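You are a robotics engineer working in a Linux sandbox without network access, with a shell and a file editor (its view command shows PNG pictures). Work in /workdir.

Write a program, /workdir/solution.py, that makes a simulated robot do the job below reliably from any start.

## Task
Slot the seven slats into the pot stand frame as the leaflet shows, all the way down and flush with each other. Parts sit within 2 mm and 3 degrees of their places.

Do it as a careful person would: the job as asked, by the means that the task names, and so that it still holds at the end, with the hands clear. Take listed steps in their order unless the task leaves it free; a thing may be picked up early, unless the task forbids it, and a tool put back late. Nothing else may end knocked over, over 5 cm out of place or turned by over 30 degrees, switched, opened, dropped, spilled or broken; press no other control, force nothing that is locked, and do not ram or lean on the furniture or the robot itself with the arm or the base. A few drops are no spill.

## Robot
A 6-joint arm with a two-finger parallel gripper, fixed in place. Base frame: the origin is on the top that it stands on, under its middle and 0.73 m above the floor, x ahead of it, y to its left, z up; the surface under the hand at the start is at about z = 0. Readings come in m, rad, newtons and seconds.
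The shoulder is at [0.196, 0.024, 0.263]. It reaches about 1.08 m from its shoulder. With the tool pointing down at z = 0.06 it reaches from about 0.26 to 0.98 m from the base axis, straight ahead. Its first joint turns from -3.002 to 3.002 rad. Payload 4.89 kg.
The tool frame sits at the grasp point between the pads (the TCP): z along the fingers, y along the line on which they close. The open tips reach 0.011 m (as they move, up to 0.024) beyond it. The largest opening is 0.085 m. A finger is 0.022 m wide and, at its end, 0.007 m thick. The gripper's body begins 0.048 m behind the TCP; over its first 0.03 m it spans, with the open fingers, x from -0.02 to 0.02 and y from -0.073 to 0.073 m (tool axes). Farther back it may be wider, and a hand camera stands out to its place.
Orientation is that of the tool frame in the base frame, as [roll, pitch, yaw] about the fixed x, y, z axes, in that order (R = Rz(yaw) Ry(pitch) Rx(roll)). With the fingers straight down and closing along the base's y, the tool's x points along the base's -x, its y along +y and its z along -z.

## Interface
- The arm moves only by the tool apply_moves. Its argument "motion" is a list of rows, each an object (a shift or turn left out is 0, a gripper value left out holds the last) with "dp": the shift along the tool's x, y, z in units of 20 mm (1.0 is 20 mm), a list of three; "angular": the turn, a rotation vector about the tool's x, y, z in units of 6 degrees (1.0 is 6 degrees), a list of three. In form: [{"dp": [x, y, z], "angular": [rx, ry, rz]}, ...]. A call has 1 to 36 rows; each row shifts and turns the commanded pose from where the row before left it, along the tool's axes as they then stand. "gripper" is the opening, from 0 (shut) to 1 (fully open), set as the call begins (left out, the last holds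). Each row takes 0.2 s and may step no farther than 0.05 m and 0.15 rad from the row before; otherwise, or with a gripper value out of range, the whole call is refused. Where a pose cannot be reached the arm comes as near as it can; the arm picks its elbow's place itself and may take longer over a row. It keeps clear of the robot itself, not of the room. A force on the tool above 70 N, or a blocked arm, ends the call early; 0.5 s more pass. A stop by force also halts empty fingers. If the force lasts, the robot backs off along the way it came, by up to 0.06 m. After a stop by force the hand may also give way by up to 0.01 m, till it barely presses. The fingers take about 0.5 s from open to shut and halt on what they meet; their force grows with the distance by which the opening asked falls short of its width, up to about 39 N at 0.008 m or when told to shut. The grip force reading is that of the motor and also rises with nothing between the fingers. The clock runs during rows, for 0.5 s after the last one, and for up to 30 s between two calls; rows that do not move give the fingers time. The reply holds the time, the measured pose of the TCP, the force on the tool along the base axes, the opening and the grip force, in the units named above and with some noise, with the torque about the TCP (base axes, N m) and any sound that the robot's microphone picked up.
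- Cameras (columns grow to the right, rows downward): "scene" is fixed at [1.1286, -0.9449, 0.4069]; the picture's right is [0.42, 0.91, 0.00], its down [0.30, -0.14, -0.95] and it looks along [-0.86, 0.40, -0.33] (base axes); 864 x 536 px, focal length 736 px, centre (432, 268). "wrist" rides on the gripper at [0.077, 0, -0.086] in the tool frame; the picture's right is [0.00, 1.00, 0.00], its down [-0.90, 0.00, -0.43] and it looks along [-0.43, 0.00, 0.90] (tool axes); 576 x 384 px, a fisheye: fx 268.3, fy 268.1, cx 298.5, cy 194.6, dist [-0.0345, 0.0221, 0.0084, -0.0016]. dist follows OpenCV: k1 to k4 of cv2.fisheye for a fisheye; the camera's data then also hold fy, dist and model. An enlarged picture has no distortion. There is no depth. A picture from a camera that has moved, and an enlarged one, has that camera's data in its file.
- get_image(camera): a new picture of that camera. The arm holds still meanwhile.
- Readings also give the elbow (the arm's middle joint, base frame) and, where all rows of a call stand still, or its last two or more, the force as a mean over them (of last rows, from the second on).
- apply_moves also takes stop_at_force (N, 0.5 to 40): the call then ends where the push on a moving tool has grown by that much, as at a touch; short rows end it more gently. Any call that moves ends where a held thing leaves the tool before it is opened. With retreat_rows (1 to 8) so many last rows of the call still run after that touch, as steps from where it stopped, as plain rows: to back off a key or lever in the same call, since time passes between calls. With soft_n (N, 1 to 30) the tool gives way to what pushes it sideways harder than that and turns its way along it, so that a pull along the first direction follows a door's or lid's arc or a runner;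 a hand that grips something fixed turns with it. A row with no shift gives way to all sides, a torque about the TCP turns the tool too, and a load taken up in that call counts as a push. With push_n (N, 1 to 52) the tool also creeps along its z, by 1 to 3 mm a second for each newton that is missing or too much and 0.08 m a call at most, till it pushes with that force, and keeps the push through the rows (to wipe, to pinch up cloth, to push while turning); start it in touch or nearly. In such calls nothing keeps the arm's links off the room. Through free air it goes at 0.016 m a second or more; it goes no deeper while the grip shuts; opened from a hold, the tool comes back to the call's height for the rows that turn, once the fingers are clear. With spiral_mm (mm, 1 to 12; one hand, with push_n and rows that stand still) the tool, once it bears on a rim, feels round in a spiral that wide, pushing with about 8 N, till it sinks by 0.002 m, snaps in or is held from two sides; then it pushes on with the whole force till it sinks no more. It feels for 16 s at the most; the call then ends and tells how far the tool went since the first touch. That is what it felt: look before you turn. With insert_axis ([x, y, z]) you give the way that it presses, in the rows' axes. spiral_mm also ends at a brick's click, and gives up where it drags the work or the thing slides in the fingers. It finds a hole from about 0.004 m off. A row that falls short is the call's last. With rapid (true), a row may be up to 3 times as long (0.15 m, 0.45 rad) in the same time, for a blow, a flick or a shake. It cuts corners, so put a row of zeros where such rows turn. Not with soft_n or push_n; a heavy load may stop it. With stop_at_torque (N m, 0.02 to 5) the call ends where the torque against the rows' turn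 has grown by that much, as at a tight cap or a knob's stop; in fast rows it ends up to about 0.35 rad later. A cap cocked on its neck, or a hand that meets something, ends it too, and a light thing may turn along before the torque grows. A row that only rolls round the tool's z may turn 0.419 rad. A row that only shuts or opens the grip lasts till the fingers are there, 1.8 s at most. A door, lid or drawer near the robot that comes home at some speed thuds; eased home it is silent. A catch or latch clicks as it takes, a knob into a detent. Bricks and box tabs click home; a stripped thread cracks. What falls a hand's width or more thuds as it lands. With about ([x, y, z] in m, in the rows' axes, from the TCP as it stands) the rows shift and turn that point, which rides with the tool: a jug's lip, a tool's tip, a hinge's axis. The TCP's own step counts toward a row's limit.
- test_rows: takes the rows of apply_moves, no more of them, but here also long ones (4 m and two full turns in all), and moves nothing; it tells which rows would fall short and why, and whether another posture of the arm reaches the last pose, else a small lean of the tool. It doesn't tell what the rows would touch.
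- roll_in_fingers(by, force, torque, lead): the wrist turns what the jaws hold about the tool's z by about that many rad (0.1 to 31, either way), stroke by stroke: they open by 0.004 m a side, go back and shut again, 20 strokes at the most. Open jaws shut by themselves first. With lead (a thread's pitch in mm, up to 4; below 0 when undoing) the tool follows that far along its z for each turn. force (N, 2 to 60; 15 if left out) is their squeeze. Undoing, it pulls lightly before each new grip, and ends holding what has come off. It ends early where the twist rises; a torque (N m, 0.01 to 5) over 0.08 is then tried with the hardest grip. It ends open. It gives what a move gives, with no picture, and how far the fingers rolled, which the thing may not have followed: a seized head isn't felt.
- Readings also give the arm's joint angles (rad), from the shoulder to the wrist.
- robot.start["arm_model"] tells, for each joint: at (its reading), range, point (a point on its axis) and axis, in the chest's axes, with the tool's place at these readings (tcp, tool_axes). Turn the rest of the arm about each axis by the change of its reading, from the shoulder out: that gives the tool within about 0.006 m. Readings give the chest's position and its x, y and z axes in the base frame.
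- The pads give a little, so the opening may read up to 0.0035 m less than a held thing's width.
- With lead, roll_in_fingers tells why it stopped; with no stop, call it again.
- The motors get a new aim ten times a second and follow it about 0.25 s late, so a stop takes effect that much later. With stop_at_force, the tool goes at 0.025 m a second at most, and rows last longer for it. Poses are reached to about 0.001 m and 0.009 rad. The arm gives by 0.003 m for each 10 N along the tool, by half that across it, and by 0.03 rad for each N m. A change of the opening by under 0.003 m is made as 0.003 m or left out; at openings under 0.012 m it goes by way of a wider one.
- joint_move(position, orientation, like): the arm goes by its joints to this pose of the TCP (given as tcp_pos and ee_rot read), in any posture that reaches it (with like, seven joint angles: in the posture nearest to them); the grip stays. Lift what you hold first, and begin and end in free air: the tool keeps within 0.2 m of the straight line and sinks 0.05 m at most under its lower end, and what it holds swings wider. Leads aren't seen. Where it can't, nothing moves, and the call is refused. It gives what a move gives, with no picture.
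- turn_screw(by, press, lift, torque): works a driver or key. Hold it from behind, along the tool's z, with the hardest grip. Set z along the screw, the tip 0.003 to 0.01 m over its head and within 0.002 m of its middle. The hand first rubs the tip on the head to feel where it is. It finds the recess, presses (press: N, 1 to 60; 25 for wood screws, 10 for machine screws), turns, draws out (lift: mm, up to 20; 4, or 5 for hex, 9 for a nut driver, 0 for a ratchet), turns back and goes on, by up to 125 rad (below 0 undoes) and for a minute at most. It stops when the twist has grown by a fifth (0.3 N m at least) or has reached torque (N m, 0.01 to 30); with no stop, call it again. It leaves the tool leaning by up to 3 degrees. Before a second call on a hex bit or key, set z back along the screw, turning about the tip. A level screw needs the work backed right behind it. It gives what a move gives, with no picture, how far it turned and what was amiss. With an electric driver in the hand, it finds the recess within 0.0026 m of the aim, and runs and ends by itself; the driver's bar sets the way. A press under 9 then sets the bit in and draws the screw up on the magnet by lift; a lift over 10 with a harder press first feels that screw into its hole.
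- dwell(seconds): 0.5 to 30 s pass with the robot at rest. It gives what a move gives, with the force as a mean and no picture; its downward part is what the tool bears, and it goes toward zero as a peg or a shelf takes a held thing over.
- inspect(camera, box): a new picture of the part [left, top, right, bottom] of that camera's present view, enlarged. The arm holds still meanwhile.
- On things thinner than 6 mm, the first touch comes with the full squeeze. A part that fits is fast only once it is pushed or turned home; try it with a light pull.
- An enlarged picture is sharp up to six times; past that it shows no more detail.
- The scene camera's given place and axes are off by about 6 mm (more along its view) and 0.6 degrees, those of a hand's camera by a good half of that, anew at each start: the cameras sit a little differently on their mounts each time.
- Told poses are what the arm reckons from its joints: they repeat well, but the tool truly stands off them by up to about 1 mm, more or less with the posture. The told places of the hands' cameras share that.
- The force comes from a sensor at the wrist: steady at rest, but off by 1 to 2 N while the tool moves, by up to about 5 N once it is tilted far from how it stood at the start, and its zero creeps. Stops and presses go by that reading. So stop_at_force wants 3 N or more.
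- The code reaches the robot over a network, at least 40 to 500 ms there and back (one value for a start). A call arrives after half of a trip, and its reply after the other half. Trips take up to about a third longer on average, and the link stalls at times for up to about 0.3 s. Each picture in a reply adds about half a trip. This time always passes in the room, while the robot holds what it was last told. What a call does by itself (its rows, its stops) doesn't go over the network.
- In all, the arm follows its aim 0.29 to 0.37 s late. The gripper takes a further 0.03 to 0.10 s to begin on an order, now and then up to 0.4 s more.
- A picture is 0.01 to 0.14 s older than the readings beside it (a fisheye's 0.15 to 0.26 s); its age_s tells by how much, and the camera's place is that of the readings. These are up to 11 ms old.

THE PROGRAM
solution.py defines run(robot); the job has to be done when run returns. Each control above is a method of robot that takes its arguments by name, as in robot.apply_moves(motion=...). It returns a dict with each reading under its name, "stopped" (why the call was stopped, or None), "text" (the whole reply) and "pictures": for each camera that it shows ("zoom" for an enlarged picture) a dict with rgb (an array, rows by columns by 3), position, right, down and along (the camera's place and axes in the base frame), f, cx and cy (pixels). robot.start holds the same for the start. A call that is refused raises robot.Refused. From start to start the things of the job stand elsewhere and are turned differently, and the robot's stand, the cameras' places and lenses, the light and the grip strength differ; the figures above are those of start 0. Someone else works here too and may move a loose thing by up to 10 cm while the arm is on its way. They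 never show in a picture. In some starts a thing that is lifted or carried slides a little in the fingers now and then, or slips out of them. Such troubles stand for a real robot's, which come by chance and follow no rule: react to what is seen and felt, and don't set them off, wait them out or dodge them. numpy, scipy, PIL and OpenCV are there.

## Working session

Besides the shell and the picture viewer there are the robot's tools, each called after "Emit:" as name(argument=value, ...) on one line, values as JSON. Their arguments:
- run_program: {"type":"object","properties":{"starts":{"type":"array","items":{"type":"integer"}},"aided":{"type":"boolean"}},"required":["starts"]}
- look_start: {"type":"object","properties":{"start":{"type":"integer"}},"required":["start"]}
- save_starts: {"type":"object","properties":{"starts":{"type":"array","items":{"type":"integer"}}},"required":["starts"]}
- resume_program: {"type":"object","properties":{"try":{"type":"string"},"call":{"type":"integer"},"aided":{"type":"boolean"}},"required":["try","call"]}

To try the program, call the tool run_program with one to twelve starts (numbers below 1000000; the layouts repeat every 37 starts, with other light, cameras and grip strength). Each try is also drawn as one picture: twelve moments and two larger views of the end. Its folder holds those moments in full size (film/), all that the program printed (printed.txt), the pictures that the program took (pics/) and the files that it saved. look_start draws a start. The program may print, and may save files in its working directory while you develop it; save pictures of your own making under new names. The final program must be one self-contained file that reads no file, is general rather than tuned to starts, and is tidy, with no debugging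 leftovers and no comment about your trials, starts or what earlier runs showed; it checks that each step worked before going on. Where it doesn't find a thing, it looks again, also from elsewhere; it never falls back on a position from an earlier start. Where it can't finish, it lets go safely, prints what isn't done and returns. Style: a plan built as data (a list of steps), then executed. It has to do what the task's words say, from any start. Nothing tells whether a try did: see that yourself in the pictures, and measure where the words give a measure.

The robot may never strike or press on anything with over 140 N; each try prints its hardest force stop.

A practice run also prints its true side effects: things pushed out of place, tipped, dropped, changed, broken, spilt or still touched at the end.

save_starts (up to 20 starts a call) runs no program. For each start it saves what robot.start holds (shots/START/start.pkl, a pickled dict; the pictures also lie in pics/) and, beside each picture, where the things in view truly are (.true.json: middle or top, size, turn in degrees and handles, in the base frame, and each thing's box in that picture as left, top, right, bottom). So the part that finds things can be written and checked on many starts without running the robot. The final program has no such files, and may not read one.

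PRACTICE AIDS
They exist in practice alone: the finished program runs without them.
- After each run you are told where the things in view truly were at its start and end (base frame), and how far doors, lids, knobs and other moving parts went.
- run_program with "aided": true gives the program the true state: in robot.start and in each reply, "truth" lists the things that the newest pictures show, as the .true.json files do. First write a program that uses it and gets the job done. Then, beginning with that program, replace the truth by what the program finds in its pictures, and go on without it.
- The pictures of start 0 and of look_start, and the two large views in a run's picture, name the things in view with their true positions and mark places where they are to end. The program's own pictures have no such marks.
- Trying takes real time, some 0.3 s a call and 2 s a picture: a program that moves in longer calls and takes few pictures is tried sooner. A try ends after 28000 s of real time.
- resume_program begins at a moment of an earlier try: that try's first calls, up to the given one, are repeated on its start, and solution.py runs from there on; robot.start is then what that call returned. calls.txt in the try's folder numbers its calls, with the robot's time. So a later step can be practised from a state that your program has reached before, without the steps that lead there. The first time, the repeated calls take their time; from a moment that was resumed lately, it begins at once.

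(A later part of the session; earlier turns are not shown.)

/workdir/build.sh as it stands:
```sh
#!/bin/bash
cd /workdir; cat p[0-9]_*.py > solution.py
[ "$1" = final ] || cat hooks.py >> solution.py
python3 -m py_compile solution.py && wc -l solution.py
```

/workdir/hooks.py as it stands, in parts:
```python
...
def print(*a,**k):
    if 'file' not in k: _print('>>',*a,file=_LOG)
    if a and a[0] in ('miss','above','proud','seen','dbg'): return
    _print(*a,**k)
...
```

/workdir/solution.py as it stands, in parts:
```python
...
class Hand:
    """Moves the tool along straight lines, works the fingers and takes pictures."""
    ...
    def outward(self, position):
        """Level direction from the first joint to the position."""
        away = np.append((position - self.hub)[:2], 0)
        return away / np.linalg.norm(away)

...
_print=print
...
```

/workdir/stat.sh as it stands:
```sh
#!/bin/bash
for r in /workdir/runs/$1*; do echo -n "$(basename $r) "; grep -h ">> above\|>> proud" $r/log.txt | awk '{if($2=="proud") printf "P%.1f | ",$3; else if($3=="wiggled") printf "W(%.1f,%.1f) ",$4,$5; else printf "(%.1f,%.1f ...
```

Emit:
run_program(starts=[10,11,12,14,15,16,17,18,19,20,21,27], aided=true)

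```text
start 10: the program ran to its end; ended at 370 s after 164 calls; force stops 0; side effects: none; picture: runs/017_start10/film.png
truly, at the start (base frame, m): pot stand frame middle [0.266, -0.653, 0.01], turned -40.0 degrees; long pale slat middle [0.36, -0.787, 0.01], turned -132.0 degrees; long red slat middle [0.324, -0.771, 0.01], turned -137.0 degrees; long pale slat middle [0.351, -0.871, 0.01], turned 37.0 degrees; short red slat middle [0.026, -0.62, 0.01], turned -45.0 degrees; short pale slat middle [0.079, -0.576, 0.01], turned 135.0 degrees; short pale slat middle [0.165, -0.452, 0.01], turned -72.0 degrees; short red slat middle [0.382, -0.504, 0.01], turned 137.0 degrees; blue network plug middle [0.075, -0.326, 0.007], turned -135.0 degrees
truly, at the end (base frame, m): pot stand frame middle [0.266, -0.653, 0.01], turned -40.0 degrees; long pale slat middle [0.243, -0.681, 0.018], turned -40.0 degrees; long red slat middle [0.266, -0.653, 0.018], turned -40.0 degrees; long pale slat middle [0.289, -0.625, 0.018], turned 140.0 degrees; short red slat middle [0.225, -0.618, 0.018], turned -130.0 degrees; short pale slat middle [0.253, -0.641, 0.018], turned 50.0 degrees; short pale slat middle [0.28, -0.664, 0.018], turned -130.0 degrees; short red slat middle [0.308, -0.687, 0.018], turned 50.0 degrees; pot stand leaflet middle [0.043, -0.865, 0.133], turned 138.0 degrees; yellow network plug middle [-0.007, -0.422, 0.007], turned -135.0 degrees; blue network plug middle [0.075, -0.326, 0.007], turned -135.0 degrees

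start 11: the program ran to its end; ended at 482 s after 215 calls; force stops 0; side effects: none; picture: runs/017_start11/film.png
truly, at the start (base frame, m): pot stand frame middle [0.227, -0.627, 0.01], turned 138.0 degrees; long pale slat middle [0.408, -0.768, 0.01], turned -140.0 degrees; long red slat middle [0.339, -0.723, 0.01], turned -151.0 degrees; long pale slat middle [0.411, -0.836, 0.01], turned -130.0 degrees; short red slat middle [0.302, -0.461, 0.01], turned 83.0 degrees; short pale slat middle [0.137, -0.423, 0.01], turned 66.0 degrees; short pale slat middle [0.423, -0.526, 0.01], turned -153.0 degrees; short red slat middle [0.506, -0.627, 0.01], turned 115.0 degrees; blue network plug middle [0.11, -0.291, 0.007], turned -135.0 degrees; yellow network plug middle [0.028, -0.387, 0.007], turned -135.0 degrees; black round plug middle [0.005, -0.245, 0.007], turned -135.0 degrees; white usb plug middle [-0.053, -0.246, 0.007], turned -135.0 degrees
truly, at the end (base frame, m): pot stand frame middle [0.227, -0.627, 0.01], turned 138.0 degrees; long pale slat middle [0.203, -0.654, 0.018], turned -42.0 degrees; long red slat middle [0.227, -0.627, 0.018], turned -42.0 degrees; long pale slat middle [0.251, -0.601, 0.018], turned -42.0 degrees; short red slat middle [0.187, -0.592, 0.018], turned 49.0 degrees; short pale slat middle [0.214, -0.616, 0.018], turned 48.0 degrees; short pale slat middle [0.241, -0.639, 0.018], turned 48.0 degrees; short red slat middle [0.471, -0.632, 0.006], turned 119.0 degrees; pot stand leaflet middle [0.12, -0.848, 0.133], turned 139.0 degrees; yellow network plug middle [0.028, -0.387, 0.007], turned -135.0 degrees; blue network plug middle [0.11, -0.291, 0.007], turned -135.0 degrees
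TROUBLE place [Seat(size='short', colour='red', offset=-0.054000000000000006)] the arm was held up on its way
TROUBLE place [Seat(size='short', colour='red', offset=-0.054000000000000006)] no such slat was found
TROUBLE place [Seat(size='short', colour='red', offset=-0.054000000000000006)] no such slat was found

start 12: the program ran to its end; ended at 452 s after 220 calls; force stops 0; side effects: none; picture: runs/017_start12/film.png
truly, at the start (base frame, m): pot stand frame middle [0.351, -0.65, 0.01], turned 122.0 degrees; long pale slat middle [0.408, -0.407, 0.01], turned 159.0 degrees; long red slat middle [0.536, -0.594, 0.01], turned 164.0 degrees; long pale slat middle [0.46, -0.763, 0.01], turned -138.0 degrees; short red slat middle [0.213, -0.453, 0.01], turned 15.0 degrees; short pale slat middle [0.381, -0.494, 0.01], turned 142.0 degrees; short pale slat middle [0.136, -0.587, 0.01], turned 104.0 degrees; short red slat middle [0.265, -0.521, 0.01], turned 28.0 degrees; yellow network plug middle [0.099, -0.387, 0.007], turned -135.0 degrees; wiring chart middle [-0.264, -0.42, 0.133], turned 135.0 degrees; white usb plug middle [0.017, -0.246, 0.007], turned -135.0 degrees; pot stand leaflet middle [0.146, -0.83, 0.133], turned 135.0 degrees; black round plug middle [0.075, -0.245, 0.007], turned -135.0 degrees; blue network plug middle [0.181, -0.291, 0.007], turned -135.0 degrees
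truly, at the end (base frame, m): pot stand frame middle [0.351, -0.652, 0.01], turned 122.0 degrees; long pale slat middle [0.32, -0.671, 0.018], turned 122.0 degrees; long red slat middle [0.351, -0.652, 0.018], turned 122.0 degrees; long pale slat middle [0.381, -0.633, 0.018], turned -58.0 degrees; short red slat middle [0.213, -0.453, 0.01], turned 15.0 degrees; short pale slat middle [0.387, -0.49, 0.01], turned 131.0 degrees; short pale slat middle [0.341, -0.636, 0.018], turned 32.0 degrees; short red slat middle [0.265, -0.521, 0.01], turned 28.0 degrees; pot stand leaflet middle [0.146, -0.83, 0.133], turned 135.0 degrees; yellow network plug middle [0.099, -0.387, 0.007], turned -135.0 degrees
TROUBLE place [Seat(size='long', colour='pale', offset=0.036000000000000004)] the slat has shifted in the fingers
TROUBLE place [Seat(size='long', colour='pale', offset=0.036000000000000004)] the slat has shifted in the fingers
TROUBLE place [Seat(size='short', colour='pale', offset=-0.018000000000000002)] the slat slipped out of the fingers
TROUBLE place [Seat(size='short', colour='pale', offset=-0.018000000000000002)] the arm was held up on its way
TROUBLE place [Seat(size='short', colour='pale', offset=-0.018000000000000002)] the arm was held up on its way

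start 14: the program ran to its end; ended at 373 s after 165 calls; force stops 0; side effects: none; picture: runs/017_start14/film.png
truly, at the start (base frame, m): pot stand frame middle [0.382, -0.665, 0.01], turned 135.0 degrees; long pale slat middle [0.508, -0.812, 0.01], turned -132.0 degrees; long red slat middle [0.51, -0.719, 0.01], turned -128.0 degrees; long pale slat middle [0.604, -0.809, 0.01], turned -135.0 degrees; short red slat middle [0.297, -0.748, 0.01], turned -45.0 degrees; short pale slat middle [0.242, -0.546, 0.01], turned -49.0 degrees; short pale slat middle [0.347, -0.358, 0.01], turned -125.0 degrees; short red slat middle [0.524, -0.546, 0.01], turned 147.0 degrees; blue network plug middle [0.216, -0.326, 0.007], turned -135.0 degrees; black round plug middle [0.111, -0.281, 0.007], turned -135.0 degrees
truly, at the end (base frame, m): pot stand frame middle [0.382, -0.665, 0.01], turned 135.0 degrees; long pale slat middle [0.357, -0.69, 0.018], turned -45.0 degrees; long red slat middle [0.382, -0.665, 0.018], turned -45.0 degrees; long pale slat middle [0.407, -0.639, 0.018], turned -45.0 degrees; short red slat middle [0.344, -0.627, 0.018], turned -135.0 degrees; short pale slat middle [0.395, -0.677, 0.018], turned -135.0 degrees; short pale slat middle [0.369, -0.652, 0.018], turned -135.0 degrees; short red slat middle [0.42, -0.703, 0.018], turned 45.0 degrees; pot stand leaflet middle [0.174, -0.821, 0.133], turned 132.0 degrees; yellow network plug middle [0.134, -0.422, 0.007], turned -135.0 degrees; blue network plug middle [0.216, -0.326, 0.007], turned -135.0 degrees
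truly, parts that move: safe three key slides from 0 (shut) to 2 (open) mm: -0 at the start, -0 to -0 on the way, -0 at the end

start 15: the program ran to its end; ended at 344 s after 162 calls; force stops 0; side effects: none; picture: runs/017_start15/film.png
truly, at the start (base frame, m): pot stand frame middle [0.317, -0.663, 0.01], turned 137.0 degrees; long pale slat middle [0.547, -0.633, 0.01], turned 90.0 degrees; long red slat middle [0.414, -0.794, 0.01], turned -122.0 degrees; long pale slat middle [0.441, -0.869, 0.01], turned -146.0 degrees; short red slat middle [0.441, -0.527, 0.01], turned 97.0 degrees; short pale slat middle [0.115, -0.633, 0.01], turned -49.0 degrees; short pale slat middle [0.142, -0.521, 0.01], turned -14.0 degrees; short red slat middle [0.266, -0.442, 0.01], turned 37.0 degrees; yellow network plug middle [0.063, -0.422, 0.007], turned -135.0 degrees; blue network plug middle [0.145, -0.326, 0.007], turned -135.0 degrees; pot stand leaflet middle [0.123, -0.853, 0.133], turned 141.0 degrees; black round plug middle [0.04, -0.281, 0.007], turned -135.0 degrees
truly, at the end (base frame, m): pot stand frame middle [0.316, -0.663, 0.01], turned 137.0 degrees; long pale slat middle [0.292, -0.69, 0.018], turned 137.0 degrees; long red slat middle [0.316, -0.663, 0.018], turned -43.0 degrees; long pale slat middle [0.341, -0.637, 0.018], turned -43.0 degrees; short red slat middle [0.356, -0.7, 0.018], turned 47.0 degrees; short pale slat middle [0.303, -0.651, 0.018], turned -133.0 degrees; short pale slat middle [0.33, -0.676, 0.018], turned -133.0 degrees; short red slat middle [0.277, -0.627, 0.018], turned 47.0 degrees; pot stand leaflet middle [0.123, -0.853, 0.133], turned 141.0 degrees; yellow network plug middle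 [0.063, -0.422, 0.007], turned -135.0 degrees; blue network plug middle [0.145, -0.326, 0.007], turned -135.0 degrees

start 16: the program ran to its end; ended at 348 s after 168 calls; force stops 0; side effects: none; picture: runs/017_start16/film.png
truly, at the start (base frame, m): pot stand frame middle [0.335, -0.625, 0.01], turned 133.0 degrees; long pale slat middle [0.475, -0.537, 0.01], turned -19.0 degrees; long red slat middle [0.385, -0.748, 0.01], turned 47.0 degrees; long pale slat middle [0.444, -0.818, 0.01], turned 6.0 degrees; short red slat middle [0.124, -0.649, 0.01], turned -40.0 degrees; short pale slat middle [0.232, -0.539, 0.01], turned -139.0 degrees; short pale slat middle [0.193, -0.482, 0.01], turned 39.0 degrees; short red slat middle [0.056, -0.551, 0.01], turned 68.0 degrees; yellow network plug middle [0.063, -0.422, 0.007], turned -135.0 degrees; blue network plug middle [0.145, -0.326, 0.007], turned -135.0 degrees; black round plug middle [0.04, -0.281, 0.007], turned -135.0 degrees; white usb plug middle [-0.018, -0.282, 0.007], turned -135.0 degrees; wiring chart middle [-0.3, -0.455, 0.133], turned 135.0 degrees
truly, at the end (base frame, m): pot stand frame middle [0.335, -0.627, 0.01], turned 133.0 degrees; long pale slat middle [0.308, -0.652, 0.018], turned -47.0 degrees; long red slat middle [0.335, -0.627, 0.018], turned 133.0 degrees; long pale slat middle [0.361, -0.603, 0.018], turned -47.0 degrees; short red slat middle [0.298, -0.587, 0.018], turned -138.0 degrees; short pale slat middle [0.347, -0.64, 0.018], turned -137.0 degrees; short pale slat middle [0.323, -0.614, 0.018], turned 43.0 degrees; short red slat middle [0.371, -0.667, 0.018], turned 43.0 degrees; pot stand leaflet middle [0.146, -0.873,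 0.133], turned 140.0 degrees; yellow network plug middle [0.063, -0.422, 0.007], turned -135.0 degrees; blue network plug middle [0.145, -0.326, 0.007], turned -135.0 degrees

start 17: the program ran to its end; ended at 296 s after 136 calls; force stops 0; side effects: none; picture: runs/017_start17/film.png
truly, at the start (base frame, m): pot stand frame middle [0.24, -0.665, 0.01], turned 135.0 degrees; long pale slat middle [0.464, -0.686, 0.01], turned 47.0 degrees; long red slat middle [0.432, -0.555, 0.01], turned 59.0 degrees; long pale slat middle [0.344, -0.836, 0.01], turned -140.0 degrees; short red slat middle [0.171, -0.476, 0.01], turned 124.0 degrees; short pale slat middle [0.045, -0.561, 0.01], turned 20.0 degrees; short pale slat middle [0.302, -0.433, 0.01], turned -10.0 degrees; short red slat middle [0.326, -0.776, 0.01], turned -117.0 degrees; blue network plug middle [0.075, -0.326, 0.007], turned -135.0 degrees; yellow network plug middle [-0.008, -0.422, 0.007], turned -135.0 degrees; black round plug middle [-0.031, -0.281, 0.007], turned -135.0 degrees
truly, at the end (base frame, m): pot stand frame middle [0.24, -0.665, 0.01], turned 135.0 degrees; long pale slat middle [0.215, -0.69, 0.018], turned 135.0 degrees; long red slat middle [0.24, -0.664, 0.018], turned 135.0 degrees; long pale slat middle [0.252, -0.683, 0.034], turned -152.0 degrees; short red slat middle [0.171, -0.476, 0.01], turned 124.0 degrees; short pale slat middle [0.045, -0.561, 0.01], turned 20.0 degrees; short pale slat middle [0.302, -0.433, 0.01], turned -10.0 degrees; short red slat middle [0.326, -0.776, 0.01], turned -117.0 degrees; pot stand leaflet middle [0.079, -0.86, 0.133], turned 132.0 degrees; yellow network plug middle [-0.008, -0.422, 0.007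], turned -135.0 degrees; blue network plug middle [0.075, -0.326, 0.007], turned -135.0 degrees
TROUBLE place [Seat(size='long', colour='red', offset=0)] the slat is no longer where it was
TROUBLE place [Seat(size='long', colour='pale', offset=-0.036000000000000004)] the arm was held up on its way
TROUBLE place [Seat(size='long', colour='pale', offset=-0.036000000000000004)] no such slat was found
TROUBLE place [Seat(size='long', colour='pale', offset=-0.036000000000000004)] no such slat was found

start 18: the program crashed; ended at 15 s after 18 calls; force stops 0; side effects: none; picture: runs/017_start18/film.png
truly, at the start (base frame, m): pot stand frame middle [0.281, -0.658, 0.01], turned -130.0 degrees; long pale slat middle [0.44, -0.793, 0.01], turned -136.0 degrees; long red slat middle [0.457, -0.707, 0.01], turned 44.0 degrees; long pale slat middle [0.564, -0.728, 0.01], turned 39.0 degrees; short red slat middle [0.096, -0.593, 0.01], turned 125.0 degrees; short pale slat middle [0.194, -0.554, 0.01], turned -147.0 degrees; short pale slat middle [0.196, -0.484, 0.01], turned 41.0 degrees; short red slat middle [0.394, -0.443, 0.01], turned 114.0 degrees; pot stand leaflet middle [0.093, -0.847, 0.133], turned 136.0 degrees; wiring chart middle [-0.3, -0.455, 0.133], turned 135.0 degrees
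truly, at the end (base frame, m): pot stand frame middle [0.281, -0.658, 0.01], turned -130.0 degrees; long pale slat middle [0.44, -0.793, 0.01], turned -136.0 degrees; long red slat middle [0.457, -0.707, 0.01], turned 44.0 degrees; long pale slat middle [0.564, -0.728, 0.01], turned 39.0 degrees; short red slat middle [0.096, -0.593, 0.01], turned 125.0 degrees; short pale slat middle [0.194, -0.554, 0.01], turned -147.0 degrees; short pale slat middle [0.196, -0.484, 0.01], turned 41.0 degrees; short red slat middle [0.394, -0.443, 0.01], turned 114.0 degrees; pot stand leaflet middle [0.093, -0.847, 0.133], turned 136.0 degrees; wiring chart middle [-0.3, -0.455, 0.133], turned 135.0 degrees
TROUBLE find_frame [] the frame was not found
Traceback (most recent call last):
  File "solution.py", line 945, in run
    action(job, *arguments)
    ~~~~~~^^^^^^^^^^^^^^^^^
  File "solution.py", line 708, in find_frame
    raise Trouble("the frame was not found")
<run_path>.Trouble: the frame was not found

During handling of the above exception, another exception occurred:

Traceback (most recent call last):
  File "solution.py", line 1021, in run
    try: _run(_Spy(robot))
         ~~~~^^^^^^^^^^^^^
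  File "solution.py", line 950, in run
    job.recover()
    ~~~~~~~~~~~^^
  File "solution.py", line 917, in recover
    self.find_frame()
    ~~~~~~~~~~~~~~~^^
  File "solution.py", line 708, in find_frame
    raise Trouble("the frame was not found")
<run_path>.Trouble: the frame was not found

start 19: the program ran to its end; ended at 368 s after 165 calls; force stops 0; side effects: none; picture: runs/017_start19/film.png
truly, at the start (base frame, m): pot stand frame middle [0.225, -0.747, 0.01], turned -35.0 degrees; long pale slat middle [0.405, -0.835, 0.01], turned -127.0 degrees; long red slat middle [0.377, -0.8, 0.01], turned -136.0 degrees; long pale slat middle [0.442, -0.871, 0.01], turned -132.0 degrees; short red slat middle [0.372, -0.541, 0.01], turned 51.0 degrees; short pale slat middle [0.101, -0.601, 0.01], turned -107.0 degrees; short pale slat middle [0.258, -0.509, 0.01], turned 171.0 degrees; short red slat middle [0.489, -0.638, 0.01], turned 24.0 degrees; pot stand leaflet middle [0.078, -0.913, 0.133], turned 135.0 degrees; wiring chart middle [-0.335, -0.491, 0.133], turned 135.0 degrees
truly, at the end (base frame, m): pot stand frame middle [0.225, -0.748, 0.01], turned -35.0 degrees; long pale slat middle [0.204, -0.777, 0.018], turned -35.0 degrees; long red slat middle [0.225, -0.748, 0.018], turned -35.0 degrees; long pale slat middle [0.245, -0.718, 0.018], turned -35.0 degrees; short red slat middle [0.269, -0.779, 0.018], turned 55.0 degrees; short pale slat middle [0.239, -0.758, 0.018], turned -125.0 degrees; short pale slat middle [0.21, -0.737, 0.018], turned 55.0 degrees; short red slat middle [0.181, -0.717, 0.018], turned -125.0 degrees; pot stand leaflet middle [0.078, -0.913, 0.133], turned 135.0 degrees; yellow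 network plug middle [0.028, -0.458, 0.007], turned -135.0 degrees; blue network plug middle [0.11, -0.362, 0.007], turned -135.0 degrees

start 20: the program ran to its end; ended at 355 s after 165 calls; force stops 0; side effects: none; picture: runs/017_start20/film.png
truly, at the start (base frame, m): pot stand frame middle [0.206, 0.652, 0.01], turned -179.0 degrees; long pale slat middle [0.224, 0.777, 0.01], turned -6.0 degrees; long red slat middle [0.089, 0.853, 0.01], turned -4.0 degrees; long pale slat middle [0.101, 0.928, 0.01], turned 5.0 degrees; short red slat middle [0.023, 0.448, 0.01], turned 6.0 degrees; short pale slat middle [-0.041, 0.599, 0.01], turned 1.0 degrees; short pale slat middle [0.13, 0.519, 0.01], turned -149.0 degrees; short red slat middle [-0.068, 0.706, 0.01], turned 158.0 degrees
truly, at the end (base frame, m): pot stand frame middle [0.206, 0.652, 0.01], turned -179.0 degrees; long pale slat middle [0.206, 0.689, 0.018], turned 1.0 degrees; long red slat middle [0.206, 0.653, 0.018], turned -179.0 degrees; long pale slat middle [0.207, 0.617, 0.018], turned 1.0 degrees; short red slat middle [0.152, 0.652, 0.018], turned 91.0 degrees; short pale slat middle [0.188, 0.652, 0.018], turned -89.0 degrees; short pale slat middle [0.224, 0.653, 0.018], turned -89.0 degrees; short red slat middle [0.26, 0.654, 0.018], turned 91.0 degrees; pot stand leaflet middle [0.438, 0.676, 0.133], turned -91.0 degrees; yellow network plug middle [0.154, 0.343, 0.007], turned 0.0 degrees; blue network plug middle [0.028, 0.333, 0.007], turned 0.0 degrees
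truly, parts that move: safe three key slides from 0 (shut) to 2 (open) mm: -0 at the start, -0 to -0 on the way, -0 at the end

start 21: the program crashed; ended at 16 s after 20 calls; force stops 0; side effects: none; picture: runs/017_start21/film.png
truly, at the start (base frame, m): pot stand frame middle [0.249, -0.659, 0.01], turned -63.0 degrees; long pale slat middle [0.364, -0.788, 0.01], turned -135.0 degrees; long red slat middle [0.368, -0.731, 0.01], turned -135.0 degrees; long pale slat middle [0.381, -0.842, 0.01], turned 55.0 degrees; short red slat middle [0.353, -0.386, 0.01], turned 120.0 degrees; short pale slat middle [0.133, -0.529, 0.01], turned -132.0 degrees; short pale slat middle [0.1, -0.433, 0.01], turned 9.0 degrees; short red slat middle [0.431, -0.559, 0.01], turned 155.0 degrees; wiring chart middle [-0.335, -0.42, 0.133], turned 135.0 degrees; pot stand leaflet middle [0.094, -0.862, 0.133], turned 134.0 degrees
truly, at the end (base frame, m): pot stand frame middle [0.249, -0.659, 0.01], turned -63.0 degrees; long pale slat middle [0.364, -0.788, 0.01], turned -135.0 degrees; long red slat middle [0.368, -0.731, 0.01], turned -135.0 degrees; long pale slat middle [0.381, -0.842, 0.01], turned 55.0 degrees; short red slat middle [0.353, -0.386, 0.01], turned 120.0 degrees; short pale slat middle [0.133, -0.529, 0.01], turned -132.0 degrees; short pale slat middle [0.1, -0.433, 0.01], turned 9.0 degrees; short red slat middle [0.431, -0.559, 0.01], turned 155.0 degrees; wiring chart middle [-0.335, -0.42, 0.133], turned 135.0 degrees; pot stand leaflet middle [0.094, -0.862, 0.133], turned 134.0 degrees
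TROUBLE find_frame [] the frame was not found
Traceback (most recent call last):
  File "solution.py", line 945, in run
    action(job, *arguments)
    ~~~~~~^^^^^^^^^^^^^^^^^
  File "solution.py", line 708, in find_frame
    raise Trouble("the frame was not found")
<run_path>.Trouble: the frame was not found

During handling of the above exception, another exception occurred:

Traceback (most recent call last):
  File "solution.py", line 1021, in run
    try: _run(_Spy(robot))
         ~~~~^^^^^^^^^^^^^
  File "solution.py", line 950, in run
    job.recover()
    ~~~~~~~~~~~^^
  File "solution.py", line 917, in recover
    self.find_frame()
    ~~~~~~~~~~~~~~~^^
  File "solution.py", line 708, in find_frame
    raise Trouble("the frame was not found")
<run_path>.Trouble: the frame was not found

start 27: the program ran to its end; ended at 403 s after 189 calls; force stops 0; side effects: none; picture: runs/017_start27/film.png
truly, at the start (base frame, m): pot stand frame middle [0.383, -0.738, 0.01], turned -101.0 degrees; long pale slat middle [0.637, -0.719, 0.01], turned 117.0 degrees; long red slat middle [0.57, -0.602, 0.01], turned -130.0 degrees; long pale slat middle [0.531, -0.907, 0.01], turned -141.0 degrees; short red slat middle [0.449, -0.435, 0.01], turned -98.0 degrees; short pale slat middle [0.318, -0.567, 0.01], turned 61.0 degrees; short pale slat middle [0.474, -0.525, 0.01], turned 34.0 degrees; short red slat middle [0.527, -0.546, 0.01], turned 51.0 degrees; blue network plug middle [0.251, -0.362, 0.007], turned -135.0 degrees; yellow network plug middle [0.169, -0.458, 0.007], turned -135.0 degrees; black round plug middle [0.146, -0.316, 0.007], turned -135.0 degrees; white usb plug middle [0.088, -0.317, 0.007], turned -135.0 degrees
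truly, at the end (base frame, m): pot stand frame middle [0.383, -0.738, 0.01], turned -101.0 degrees; long pale slat middle [0.418, -0.745, 0.018], turned 79.0 degrees; long red slat middle [0.383, -0.738, 0.018], turned -101.0 degrees; long pale slat middle [0.348, -0.731, 0.018], turned -101.0 degrees; short red slat middle [0.393, -0.685, 0.018], turned -11.0 degrees; short pale slat middle [0.386, -0.72, 0.018], turned 169.0 degrees; short pale slat middle [0.379, -0.756, 0.018], turned -11.0 degrees; short red slat middle [0.372, -0.791, 0.018], turned 169.0 degrees; pot stand leaflet middle [0.217, -0.901, 0.133], turned 135.0 degrees; yellow network plug middle [0.169, -0.458, 0.007], turned -135.0 degrees; blue network plug middle [0.251, -0.362, 0.007], turned -135.0 degrees
TROUBLE place [Seat(size='long', colour='pale', offset=-0.036000000000000004)] no such slat was found
```

```bash
cd /workdir && ./stat.sh 017 | cut -c1-230; echo; grep -v "places\|miss\|view" runs/017_start12/log.txt | grep -B7 -A4 TROUBLE | cut -c1-170
```

```text
017_start10 (0.7,0.7) P-0.4 | (4.4,4.4) P-0.2 | (0.8,0.8) P-0.3 | (1.6,9.0) P-0.3 | (-0.1,7.3) P-0.4 | (-0.0,7.0) P-0.3 | (0.5,7.4) P-0.5 | 
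017_start11 (-0.2,-0.2) P-0.5 | (-0.6,-0.6) P-0.7 | (0.2,0.2) P-0.5 | (3.4,11.0) W(-0.3,7.3) P-0.6 | (-0.0,8.1) P-0.5 | (2.1,9.9) P-0.4 | 
    #151 331.1 travel z=89.6 NOT-THERE ['stopped in row 4: the held thing left the tool; the commanded pose is now the measured one']
017_start12 (0.5,0.5) P-0.2 | (10.6,10.5) W(0.2,0.2) P-0.2 | (8.6,8.6) W(-0.3,-0.3) P-0.2 | (1.9,9.6) P-0.5 | 
    #176 362.6 rise z=89.2 NOT-THERE ['stopped in row 4: the held thing left the tool; the commanded pose is now the measured one']
    #191 396.4 travel z=109.6 NOT-THERE ['out of reach, approached as far as the arm can: row 31 (row 31: the arm would meet the rob']
    #197 400.3 rise z=115.6 NOT-THERE ['out of reach, approached as far as the arm can: row 1 (row 1: the arm would meet the robot']
    #206 429.3 travel z=110.5 NOT-THERE ['out of reach, approached as far as the arm can: row 31 (row 31: the arm would meet the rob']
    #207 430.2 rise z=111.5 NOT-THERE ['out of reach, approached as far as the arm can: row 1 (row 1: the arm would meet the robot']
    #212 433.1 rise z=111.5 NOT-THERE ['out of reach, approached as far as the arm can: row 1 (row 1: the arm would meet the robot']
017_start14 (-0.2,-0.2) P-0.6 | (0.4,0.4) P-0.7 | (0.8,0.8) P-0.7 | (-0.5,6.9) P-0.7 | (1.2,8.5) P-0.6 | (0.3,7.8) P-0.7 | (-0.4,7.6) P-0.7 | 
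017_start15 (1.8,1.8) P-1.0 | (0.4,0.4) P-1.2 | (0.5,0.5) P-0.8 | (3.4,10.8) W(-0.8,6.6) P-0.8 | (-0.4,6.9) P-1.0 | (-0.4,6.7) P-0.8 | (1.0,8.8) P-1.0 | 
017_start16 (9.7,9.7) W(0.1,0.1) P-0.2 | (9.2,9.2) W(0.2,0.2) P-0.4 | (9.6,9.6) W(-0.5,-0.5) P-0.2 | (1.7,8.9) P-0.2 | (9.9,17.2) W(0.2,7.5) P-0.4 | (2.3,10.1) P-0.2 | (0.1,7.2) P-0.2 | 
017_start17 (0.6,0.6) P-0.1 | (-0.2,-0.2) P0.1 | 
    #86 187.2 travel z=89.8 NOT-THERE ['stopped in row 8: the held thing left the tool; the commanded pose is now the measured one']
017_start18 
    #2 2.5 spot_frame z=349.5 NOT-THERE ['out of reach, approached as far as the arm can: row 1 (row 1: the arm would meet the robot']
    #4 4.2 spot_frame z=349.5 NOT-THERE ['out of reach, approached as far as the arm can: row 1 (row 1: the arm would meet the robot']
    #6 5.9 spot_frame z=349.5 NOT-THERE ['out of reach, approached as far as the arm can: row 1 (row 1: the arm would meet the robot']
    #13 11.2 spot_frame z=349.5 NOT-THERE ['out of reach, approached as far as the arm can: row 1 (row 1: the arm would meet the robot']
    #15 13.0 spot_frame z=349.5 NOT-THERE ['out of reach, approached as far as the arm can: row 1 (row 1: the arm would meet the robot']
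    #17 14.7 spot_frame z=349.5 NOT-THERE ['out of reach, approached as far as the arm can: row 1 (row 1: the arm would meet the robot']
017_start19 (0.2,0.2) P-0.7 | (4.7,4.7) P-0.8 | (4.7,4.7) P-0.5 | (3.3,11.3) W(-0.5,7.5) P-0.6 | (2.1,9.9) P-0.6 | (3.9,10.0) W(-0.5,5.6) P-0.7 | (0.2,9.1) P-0.6 | 
017_start20 (0.4,0.4) P-0.7 | (0.1,0.1) P-0.8 | (1.5,1.5) P-0.7 | (-0.5,7.1) P-0.7 | (0.2,7.8) P-0.9 | (1.3,8.5) P-0.8 | (2.7,10.8) W(-0.6,7.5) P-1.0 | 
017_start21 
    #1 1.4 rise z=226.2 NOT-THERE ['out of reach, approached as far as the arm can: row 1 (row 1: the arm would meet the robot']
    #3 3.8 spot_frame z=226.2 NOT-THERE ['out of reach, approached as far as the arm can: row 1 (row 1: the arm would meet the robot']
    #5 5.4 spot_frame z=226.2 NOT-THERE ['out of reach, approached as far as the arm can: row 1 (row 1: the arm would meet the robot']
    #7 7.0 spot_frame z=226.2 NOT-THERE ['out of reach, approached as far as the arm can: row 1 (row 1: the arm would meet the robot']
    #13 10.4 rise z=226.2 NOT-THERE ['out of reach, approached as far as the arm can: row 1 (row 1: the arm would meet the robot']
    #15 12.6 spot_frame z=226.2 NOT-THERE ['out of reach, approached as far as the arm can: row 1 (row 1: the arm would meet the robot']
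    #17 14.2 spot_frame z=226.2 NOT-THERE ['out of reach, approached as far as the arm can: row 1 (row 1: the arm would meet the robot']
    #19 15.8 spot_frame z=226.2 NOT-THERE ['out of reach, approached as far as the arm can: row 1 (row 1: the arm would meet the robot']
017_start27 (0.8,0.8) P-0.5 | (5.0,5.0) P-0.6 | (0.1,0.1) P-0.3 | (-0.3,7.1) P-0.4 | (-0.2,7.2) P-0.4 | (0.3,8.8) P-0.5 | (0.1,7.5) P-0.5 | 
    #76 158.5 rise z=185.9 NOT-THERE ['out of reach, approached as far as the arm can: row 5 (row 5: joint 3 at its end (1 is at ']

  #44 94.8 toward z=33.0 lean=0 err [ 0.24  0.41 -0.1  -0.41 -0.    0.1 ] F [-1.8, -0.1, 0.1] M [0.02, -0.26, 0.0] w 20.7  
  #45 95.9 set_opening z=33.1 lean=0 err  F [-1.4, 0.7, -0.2] M [-0.12, -0.18, 0.01] w 12.0  
  #46 97.5 rise z=89.7 lean=0 err [ 0.15  0.45  0.3   0.11 -0.17  0.1 ] F [-0.7, 0.5, -0.5] M [-0.08, -0.1, -0.01] w 12.0  
  #47 101.4 travel z=89.0 lean=0 err [ 0.18 -0.1   1.    0.09  0.17 -0.02] F [-1.2, 0.4, -1.3] M [-0.06, -0.17, 0.0] w 12.0  
  #48 103.7 sight_seat z=66.5 lean=0 err [ 0.1  -0.15  0.6   0.21  0.17 -0.13] F [-1.3, 0.9, -0.3] M [-0.12, -0.19, 0.01] w 12.0  
      TRUE long pale slat [320, -669, 43] 121.0 0 [0.033, 0.054]
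    fit sight_seat long pale sup 0.67 [0.   0.11 0.85 0.99] n 176 at [ 318.34 -668.73   43.78    0.17    0.74  120.8 ] chg [ 0.03  0.37  0.37 -0.04  0.91 -0.5 ]
>> TROUBLE place [Seat(size='long', colour='pale', offset=0.036000000000000004)] the slat has shifted in the fingers
      TRUE long pale slat [320, -669, 44] 121.0 0 [0.033, 0.054]
  #53 105.5 rise z=89.3 lean=0 err [ 0.71 -0.01  0.7   0.21  0.17 -0.13] F [-0.3, 0.7, -0.3] M [-0.1, -0.05, 0.0] w 12.0  
  #54 109.4 travel z=72.5 lean=0 err [-0.37  0.15  0.6   0.11 -0.06 -0.06] F [-1.6, 0.1, -0.2] M [-0.01, -0.25, 0.01] w 12.0  
  #55 114.7 put_back z=32.9 lean=0 err [-0.68 -0.07 -3.8  -0.   -0.06 -0.06] F [-0.9, 0.0, -0.6] M [0.0, -0.14, 0.0] w 12.0 NOT-THERE 
--
  #75 156.6 toward z=32.0 lean=0 err [ 1.09 -0.52  0.4   0.11 -0.    0.04] F [-1.1, 0.7, -0.4] M [-0.1, -0.18, 0.01] w 20.7  
  #76 157.8 set_opening z=31.9 lean=0 err  F [-1.0, 1.0, 0.4] M [-0.13, -0.1, 0.01] w 12.0  
  #77 159.3 rise z=89.2 lean=0 err [ 1.28 -0.59  0.8   0.11 -0.    0.04] F [-1.2, 0.8, -0.1] M [-0.13, -0.18, 0.0] w 12.0  
  #78 163.2 travel z=89.3 lean=0 err [ 0.49 -0.89  0.7   0.21 -0.   -0.01] F [-0.6, 1.1, 0.1] M [-0.16, -0.09, 0.01] w 12.0  
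  #79 165.6 sight_seat z=65.7 lean=0 err [ 0.04 -0.92  0.2   0.21 -0.23 -0.07] F [-0.2, 0.4, -0.5] M [-0.07, -0.04, 0.01] w 12.0  
      TRUE long pale slat [319, -669, 44] 121.0 0 [0.033, 0.054]
    fit sight_seat long pale sup 0.68 [0.   0.11 0.84 1.  ] n 180 at [ 317.58 -668.89   44.32    0.17    1.22  120.66] chg [ 0.17  0.35  0.52 -0.03  0.99 -0.52]
>> TROUBLE place [Seat(size='long', colour='pale', offset=0.036000000000000004)] the slat has shifted in the fingers
  #84 167.4 rise z=89.4 lean=0 err [ 0.32 -0.99  0.6   0.21 -0.12 -0.07] F [-1.3, -0.2, -0.6] M [0.02, -0.19, -0.01] w 12.0  
  #85 171.3 travel z=71.8 lean=1 err [ 1.29 -0.54  0.1   0.17 -0.11  0.12] F [-1.2, 0.2, -0.9] M [-0.02, -0.2, 0.0] w 12.0  
  #86 176.4 put_back z=32.0 lean=0 err [ 0.82 -0.91 -4.1   0.11  0.    0.11] F [-0.7, 0.4, 0.3] M [-0.05, -0.06, 0.0] w 12.0 NOT-THERE 
  #87 177.5 set_opening z=32.0 lean=0 err  F [-1.1, 0.5, -0.4] M [-0.08, -0.16, 0.01] w 22.0  
--
  #170 350.5 travel z=109.5 lean=0 err [ 1.29  0.34  0.5  -0.03  0.29 -0.01] F [-1.9, 0.1, -0.4] M [-0.02, -0.28, 0.01] w 85.1  
    fit look_closely short pale sup 0.86 [0.86 1.   0.95 0.82] n 109 at [ 378.89 -493.1     9.82    0.      0.    141.06] chg [-1.65  0.42 -0.18  0.    0.   -2.94]
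  #172 357.8 pick z=61.8 lean=0 err [ 1.06  0.05  0.    0.26 -0.   -0.35] F [-0.8, 0.7, -0.8] M [-0.11, -0.11, 0.02] w 21.3  
    fit pick short pale sup 0.97 [1. 1. 1. 1.] n 191 at [ 379.92 -494.28    9.88    0.      0.    140.94] chg [-1.54  0.26 -0.12  0.    0.   -0.11]
  #174 360.1 toward z=36.3 lean=0 err [ 0.82  0.1   0.5   0.47  0.11 -0.3 ] F [-1.7, 0.6, -0.7] M [-0.11, -0.23, 0.02] w 21.3  
  #175 361.2 set_opening z=36.4 lean=0 err  F [-1.3, 0.7, -0.7] M [-0.1, -0.18, 0.01] w 12.0  
  #176 362.6 rise z=89.2 lean=0 err [ 1.01  0.33  0.8  -0.11 -0.12 -0.3 ] F [-1.6, 0.9, -0.4] M [-0.12, -0.23, 0.0] w 0.0 NOT-THERE ['stopped in row 4: the held thing lef
>> TROUBLE place [Seat(size='short', colour='pale', offset=-0.018000000000000002)] the slat slipped out of the fingers
  #177 363.9 rise z=120.0 lean=0 err [-0.01  0.14  0.   -0.23 -0.   -0.3 ] F [-1.6, 0.2, -0.6] M [-0.03, -0.22, 0.01] w 0.0  
  #178 365.8 recover z=120.0 lean=0 err  F [-1.5, 0.7, -0.4] M [-0.11, -0.22, 0.0] w 84.7  
      TRUE short pale slat [387, -490, 10] 131.0 0 [0.0, 0.02]
  #182 368.7 rise z=240.4 lean=1 err [ 0.13  0.16 -0.4  -0.23 -0.11 -0.3 ] F [-1.2, 0.8, -0.9] M [-0.11, -0.16, 0.0] w 84.7  
  #183 371.2 spot_frame z=239.5 lean=0 err [-0.58  0.28  0.5  -0.32  0.12 -0.59] F [-0.9, 1.4, -0.2] M [-0.21, -0.12, 0.0] w 84.7  
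    fit spot_frame frame brown sup 0.99 [1. 1. 1. 1.] n 156 at [ 349.34 -651.28    9.26    0.      0.    121.03] chg [-0.06 -0.12 -0.74  0.    0.    1.03]
  #185 376.4 survey z=239.3 lean=0 err [ 0.57  0.51  0.7  -0.09  0.17 -0.53] F [-0.9, 0.7, -0.6] M [-0.12, -0.13, 0.01] w 84.7  
  #187 381.1 survey z=239.9 lean=0 err [-0.56  0.47  0.1  -0.21  0.   -0.35] F [-1.1, 0.6, -0.5] M [-0.09, -0.16, 0.01] w 84.7  
  #189 385.8 survey z=239.5 lean=0 err [-0.4  -0.79  0.5  -0.09 -0.23 -0.35] F [-1.1, 0.8, -0.5] M [-0.12, -0.16, 0.01] w 84.7  
  #191 396.4 travel z=109.6 lean=0 err [-13.07  -1.56   0.4   -0.32  -0.23  -0.82] F [-1.2, -0.1, -0.4] M [0.02, -0.16, 0.01] w 84.7 NOT-THERE ['out of reach, approached 
>> TROUBLE place [Seat(size='short', colour='pale', offset=-0.018000000000000002)] the arm was held up on its way
  #192 397.4 rise z=115.6 lean=0 err [ 0.36 -0.21  4.4  -0.09 -0.11 -0.82] F [-1.9, 0.6, -0.3] M [-0.08, -0.27, 0.01] w 84.7  ['out of reach, approached as far as the arm
  #193 398.9 recover z=115.6 lean=0 err  F [-1.9, 0.3, -0.4] M [-0.05, -0.26, 0.01] w 84.7  
  #197 400.3 rise z=115.6 lean=0 err [  0.36  -0.21 124.4   -0.09  -0.11  -0.82] F [-1.9, 0.7, 0.1] M [-0.1, -0.26, 0.0] w 84.7 NOT-THERE ['out of reach, approached as fa
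  #198 404.5 spot_frame z=240.9 lean=1 err [ 1.68  5.52 -0.9  -0.49  0.12 -0.92] F [-1.5, 1.1, -0.4] M [-0.15, -0.2, 0.01] w 84.7  
    fit spot_frame frame brown sup 0.99 [1. 1. 1. 1.] n 153 at [ 349.29 -651.42    9.4     0.      0.    120.95] chg [-0.1   0.12 -0.6   0.    0.    0.95]
  #200 409.8 survey z=240.7 lean=0 err [ 4.24 -3.8  -0.7  -0.09  0.12 -1.05] F [-0.8, 0.5, -0.5] M [-0.08, -0.12, 0.0] w 84.7  
  #202 414.4 survey z=240.5 lean=0 err [ 1.75  5.49 -0.5  -0.26  0.23 -0.76] F [-0.8, -0.5, -0.4] M [0.06, -0.11, 0.0] w 84.7  
  #204 419.1 survey z=240.8 lean=0 err [-5.49 -0.94 -0.8  -0.03 -0.11 -0.93] F [-1.4, 0.9, -0.4] M [-0.13, -0.19, 0.0] w 84.7  
  #206 429.3 travel z=110.5 lean=0 err [-13.6    0.27  -0.5   -0.21   0.    -1.4 ] F [-1.7, 0.8, 0.0] M [-0.1, -0.24, 0.0] w 84.7 NOT-THERE ['out of reach, approached as 
>> TROUBLE place [Seat(size='short', colour='pale', offset=-0.018000000000000002)] the arm was held up on its way
  #207 430.2 rise z=111.5 lean=0 err [-0.34 -0.26  8.5  -0.    0.11  0.  ] F [-1.5, 1.2, -0.5] M [-0.17, -0.23, -0.01] w 84.7 NOT-THERE ['out of reach, approached as far 
  #208 431.7 recover z=111.5 lean=0 err  F [-1.0, 1.0, -0.3] M [-0.13, -0.15, 0.0] w 84.7  
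  #212 433.1 rise z=111.5 lean=0 err [  0.07  -0.39 128.5   -0.     0.11   0.  ] F [-1.3, 1.1, -0.4] M [-0.15, -0.18, 0.0] w 84.7 NOT-THERE ['out of reach, approached as 
  #213 437.2 spot_frame z=240.3 lean=0 err [ 0.77  0.79 -0.3  -0.09  0.23 -0.24] F [-1.4, 0.5, -0.4] M [-0.08, -0.19, 0.02] w 84.7  
```

```bash
cd /workdir && cat runs/017_start12/calls.txt | sed -n '191p;197p' | cut -c1-300; python3 - <<'E'
import pickle
for s in (18,21):
    st=pickle.load(open(f'shots/{s}/start.pkl','rb')); print(s,st['tcp_pos'],st['ee_rot'],st['joint angles'],st['elbow'])
st=pickle.load(open(f'shots/12/start.pkl','rb')); print(st['arm_model'])
E
head -8 runs/017_start18/log.txt | cut -c1-250; grep -n "view.*sight_seat" runs/017_start12/log.txt | head -4; grep -A3 "#189\|#191" runs/017_start12/log.txt | cut -c1-250
```

```text
191 396.4 s apply_moves
197 400.3 s apply_moves
18 [-0.1899, -0.7522, 0.3498] [-3.141, 0.002, -3.142] [-2.061, 0.75, 0.0, 0.775, 1.524, 1.571, -2.061] [-0.0701, -0.2591, 0.5741]
21 [-0.2264, -0.7425, 0.2219] [-3.139, -0.002, -3.141] [-2.108, 0.796, 0.0, 1.023, 1.822, 1.573, -2.108] [-0.0889, -0.265, 0.56]
{'at': [-1.9806, 0.14416, 0.0, 1.88077, 2.02406, 1.57132, -1.97903], 'range': [[-2.96706, 2.96706], [-1.65806, 1.95477], [0.0, 0.0], [0.03491, 2.86234], [-1.15192, 4.76475], [-2.96706, 2.96706], [-3.05433, 3.05433]], 'point': [[0.06, 0.0, 0.0], [0.1866, -0.055, 0.0], [0.1866, -0.055, 0.0], [0.0421, -0.0588, 0.4206], [-0.0983, -0.3819, 0.2487], [0.0182, -0.4325, 0.2487], [-0.0217, -0.5241, 0.1486]], 'axis': [[0.0, 0.0, 1.0], [0.9172, -0.3985, 0.0], [0.0, 0.0, 0.0], [0.9172, -0.3985, 0.0], [-0.9172, 0.3985, 0.0], [0.3985, 0.9172, 0.0007], [-0.0002, 0.0009, -1.0]], 'slides': [False, False, False, False, False, False, False], 'tcp': [-0.0217, -0.524, 0.0066], 'tool_axes':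 [[-1.0, 0.0016, 0.0002], [0.0016, 1.0, 0.0009], [-0.0002, 0.0009, -1.0]]}
      TRUE pot stand frame [281, -658, 10] -130.0 0 [0.0, 0.02]
      TRUE long pale slat [440, -793, 10] -136.0 0 [0.0, 0.02]
      TRUE long red slat [457, -707, 10] 44.0 0 [0.0, 0.02]
      TRUE long pale slat [564, -728, 10] 39.0 0 [0.0, 0.02]
      TRUE short red slat [96, -593, 10] 125.0 0 [0.0, 0.02]
      TRUE short pale slat [194, -554, 10] -147.0 0 [0.0, 0.02]
      TRUE short pale slat [196, -484, 10] 41.0 0 [0.0, 0.02]
      TRUE short red slat [394, -443, 10] 114.0 0 [0.0, 0.02]
49:  view 11 sight_seat
81:  view 15 sight_seat
118:  view 26 sight_seat
153:  view 37 sight_seat
  #189 385.8 survey z=239.5 lean=0 err [-0.4  -0.79  0.5  -0.09 -0.23 -0.35] F [-1.1, 0.8, -0.5] M [-0.12, -0.16, 0.01] w 84.7  
  view 54 survey
    places short pale [(0.61, 47, -405, 135), (0.56, 43, -477, 44), (0.48, 745, -451, 132), (0.46, 337, -695, 115), (0.44, 339, -637, 28), (0.42, 385, -489, 127)]
  #191 396.4 travel z=109.6 lean=0 err [-13.07  -1.56   0.4   -0.32  -0.23  -0.82] F [-1.2, -0.1, -0.4] M [0.02, -0.16, 0.01] w 84.7 NOT-THERE ['out of reach, approached as far as the arm can: row 31 (row 31: the arm would meet the rob']
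>> TROUBLE place [Seat(size='short', colour='pale', offset=-0.018000000000000002)] the arm was held up on its way
  #192 397.4 rise z=115.6 lean=0 err [ 0.36 -0.21  4.4  -0.09 -0.11 -0.82] F [-1.9, 0.6, -0.3] M [-0.08, -0.27, 0.01] w 84.7  ['out of reach, approached as far as the arm can: row 1 (row 1: the arm would meet the robot']
  #193 398.9 recover z=115.6 lean=0 err  F [-1.9, 0.3, -0.4] M [-0.05, -0.26, 0.01] w 84.7  
```

View /workdir/runs/017_start21/film.png

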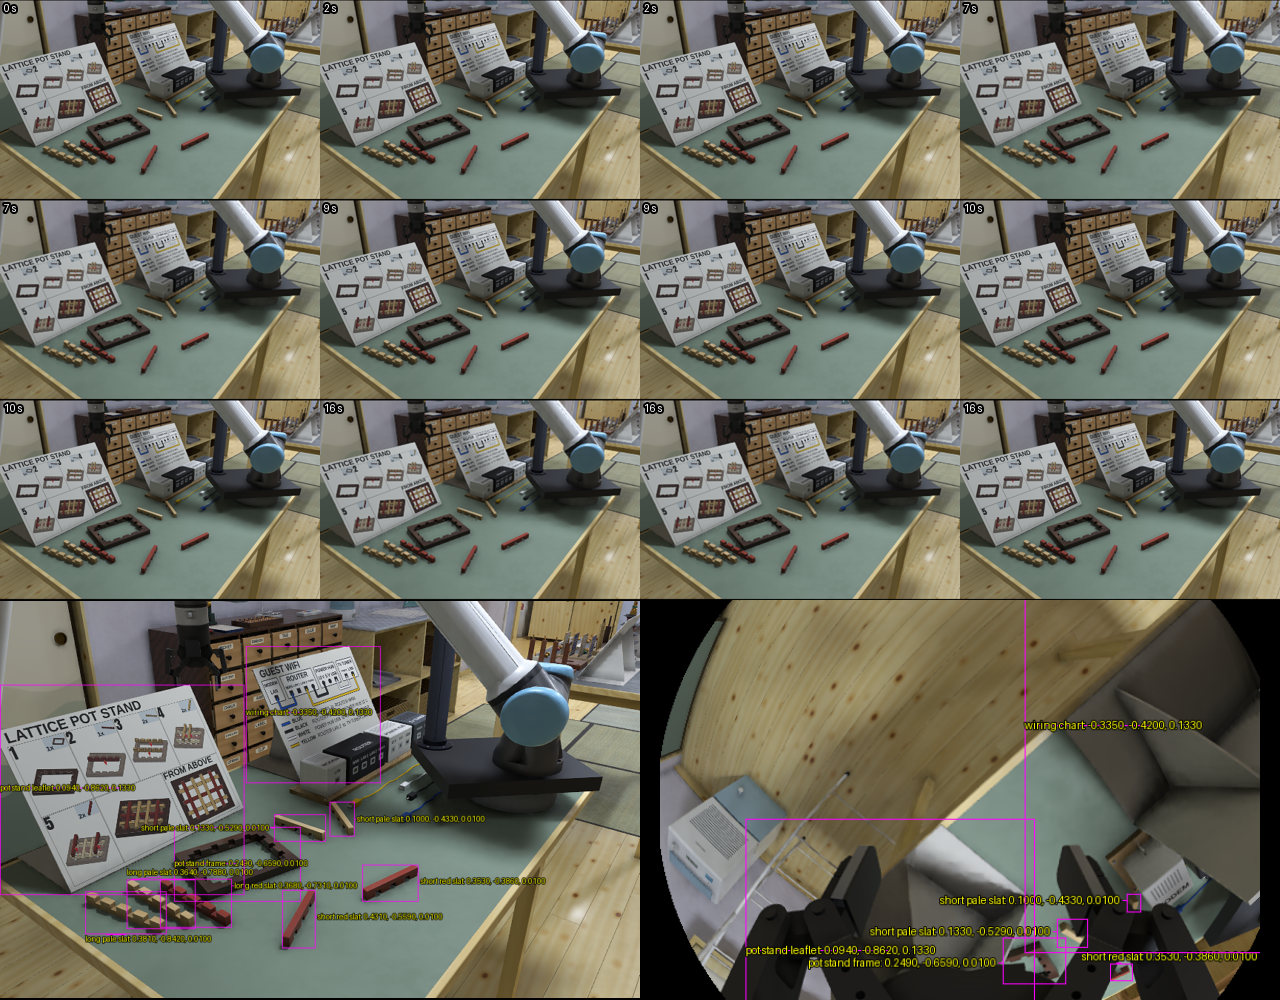

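```bash
cd /workdir && python3 - <<'E'
import pickle,numpy as np
o=[]
for s in range(37):
    st=pickle.load(open(f'shots/{s}/start.pkl','rb')); o.append((st['joint angles'][0],s,st['tcp_pos'],st['joint angles'][1]))
for x in sorted(o)[:12]: print(x)
print(sorted(o)[-3:])
E
cat > exp_start.py <<'E'

def run(robot):
    hand=Hand(robot); P=hand.pose
    out=hand.outward(P[:3,3]); side=np.cross([0,0,1],out)
    def rows(ds): return [{'dp':(P[:3,:3].T@d/0.02).tolist()} for d in ds]
    up=np.array([0,0,1.])
    for name,d in dict(zero=0*up,up=.03*up,down=-.03*up,out=.03*out,inn=-.03*out,side=.03*side,side5=.049*side,side10=.1*side,back=-.03*side,upside=.03*up+.03*side).items():
        r=robot.test_rows(motion=rows([d]))
        _print(name,r['text'][:330].replace('\n',' | '))
E
./build.sh; cat exp_start.py >> solution.py
```

```text
(-2.108, 21, [-0.2264, -0.7425, 0.2219], 0.796)
(-2.061, 18, [-0.1899, -0.7522, 0.3498], 0.75)
(-2.011, 22, [-0.1498, -0.7607, 0.3205], 0.738)
(-1.986, 9, [-0.1315, -0.7649, 0.2872], 0.744)
(-1.983, 25, [-0.1281, -0.765, 0.2791], 0.745)
(-1.981, 12, [-0.0219, -0.524, 0.2697], 0.145)
(-1.962, 19, [-0.1116, -0.7677, 0.3514], 0.73)
(-1.946, 34, [0.0213, -0.4648, 0.2964], -0.037)
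(-1.911, 16, [0.0351, -0.4702, 0.2967], -0.026)
(-1.852, 23, [0.0332, -0.5749, 0.3032], 0.215)
(-1.658, 15, [0.1474, -0.5334, 0.3441], 0.105)
(-1.609, 24, [0.1778, -0.432, 0.3242], -0.108)
[(-0.75, 35, [0.492, -0.2199, 0.3242], -0.016), (0.557, 8, [0.3152, 0.3164, 0.3508], -0.236), (1.955, 20, [-0.2805, 0.485, 0.3461], 0.227)]
1023 solution.py
```

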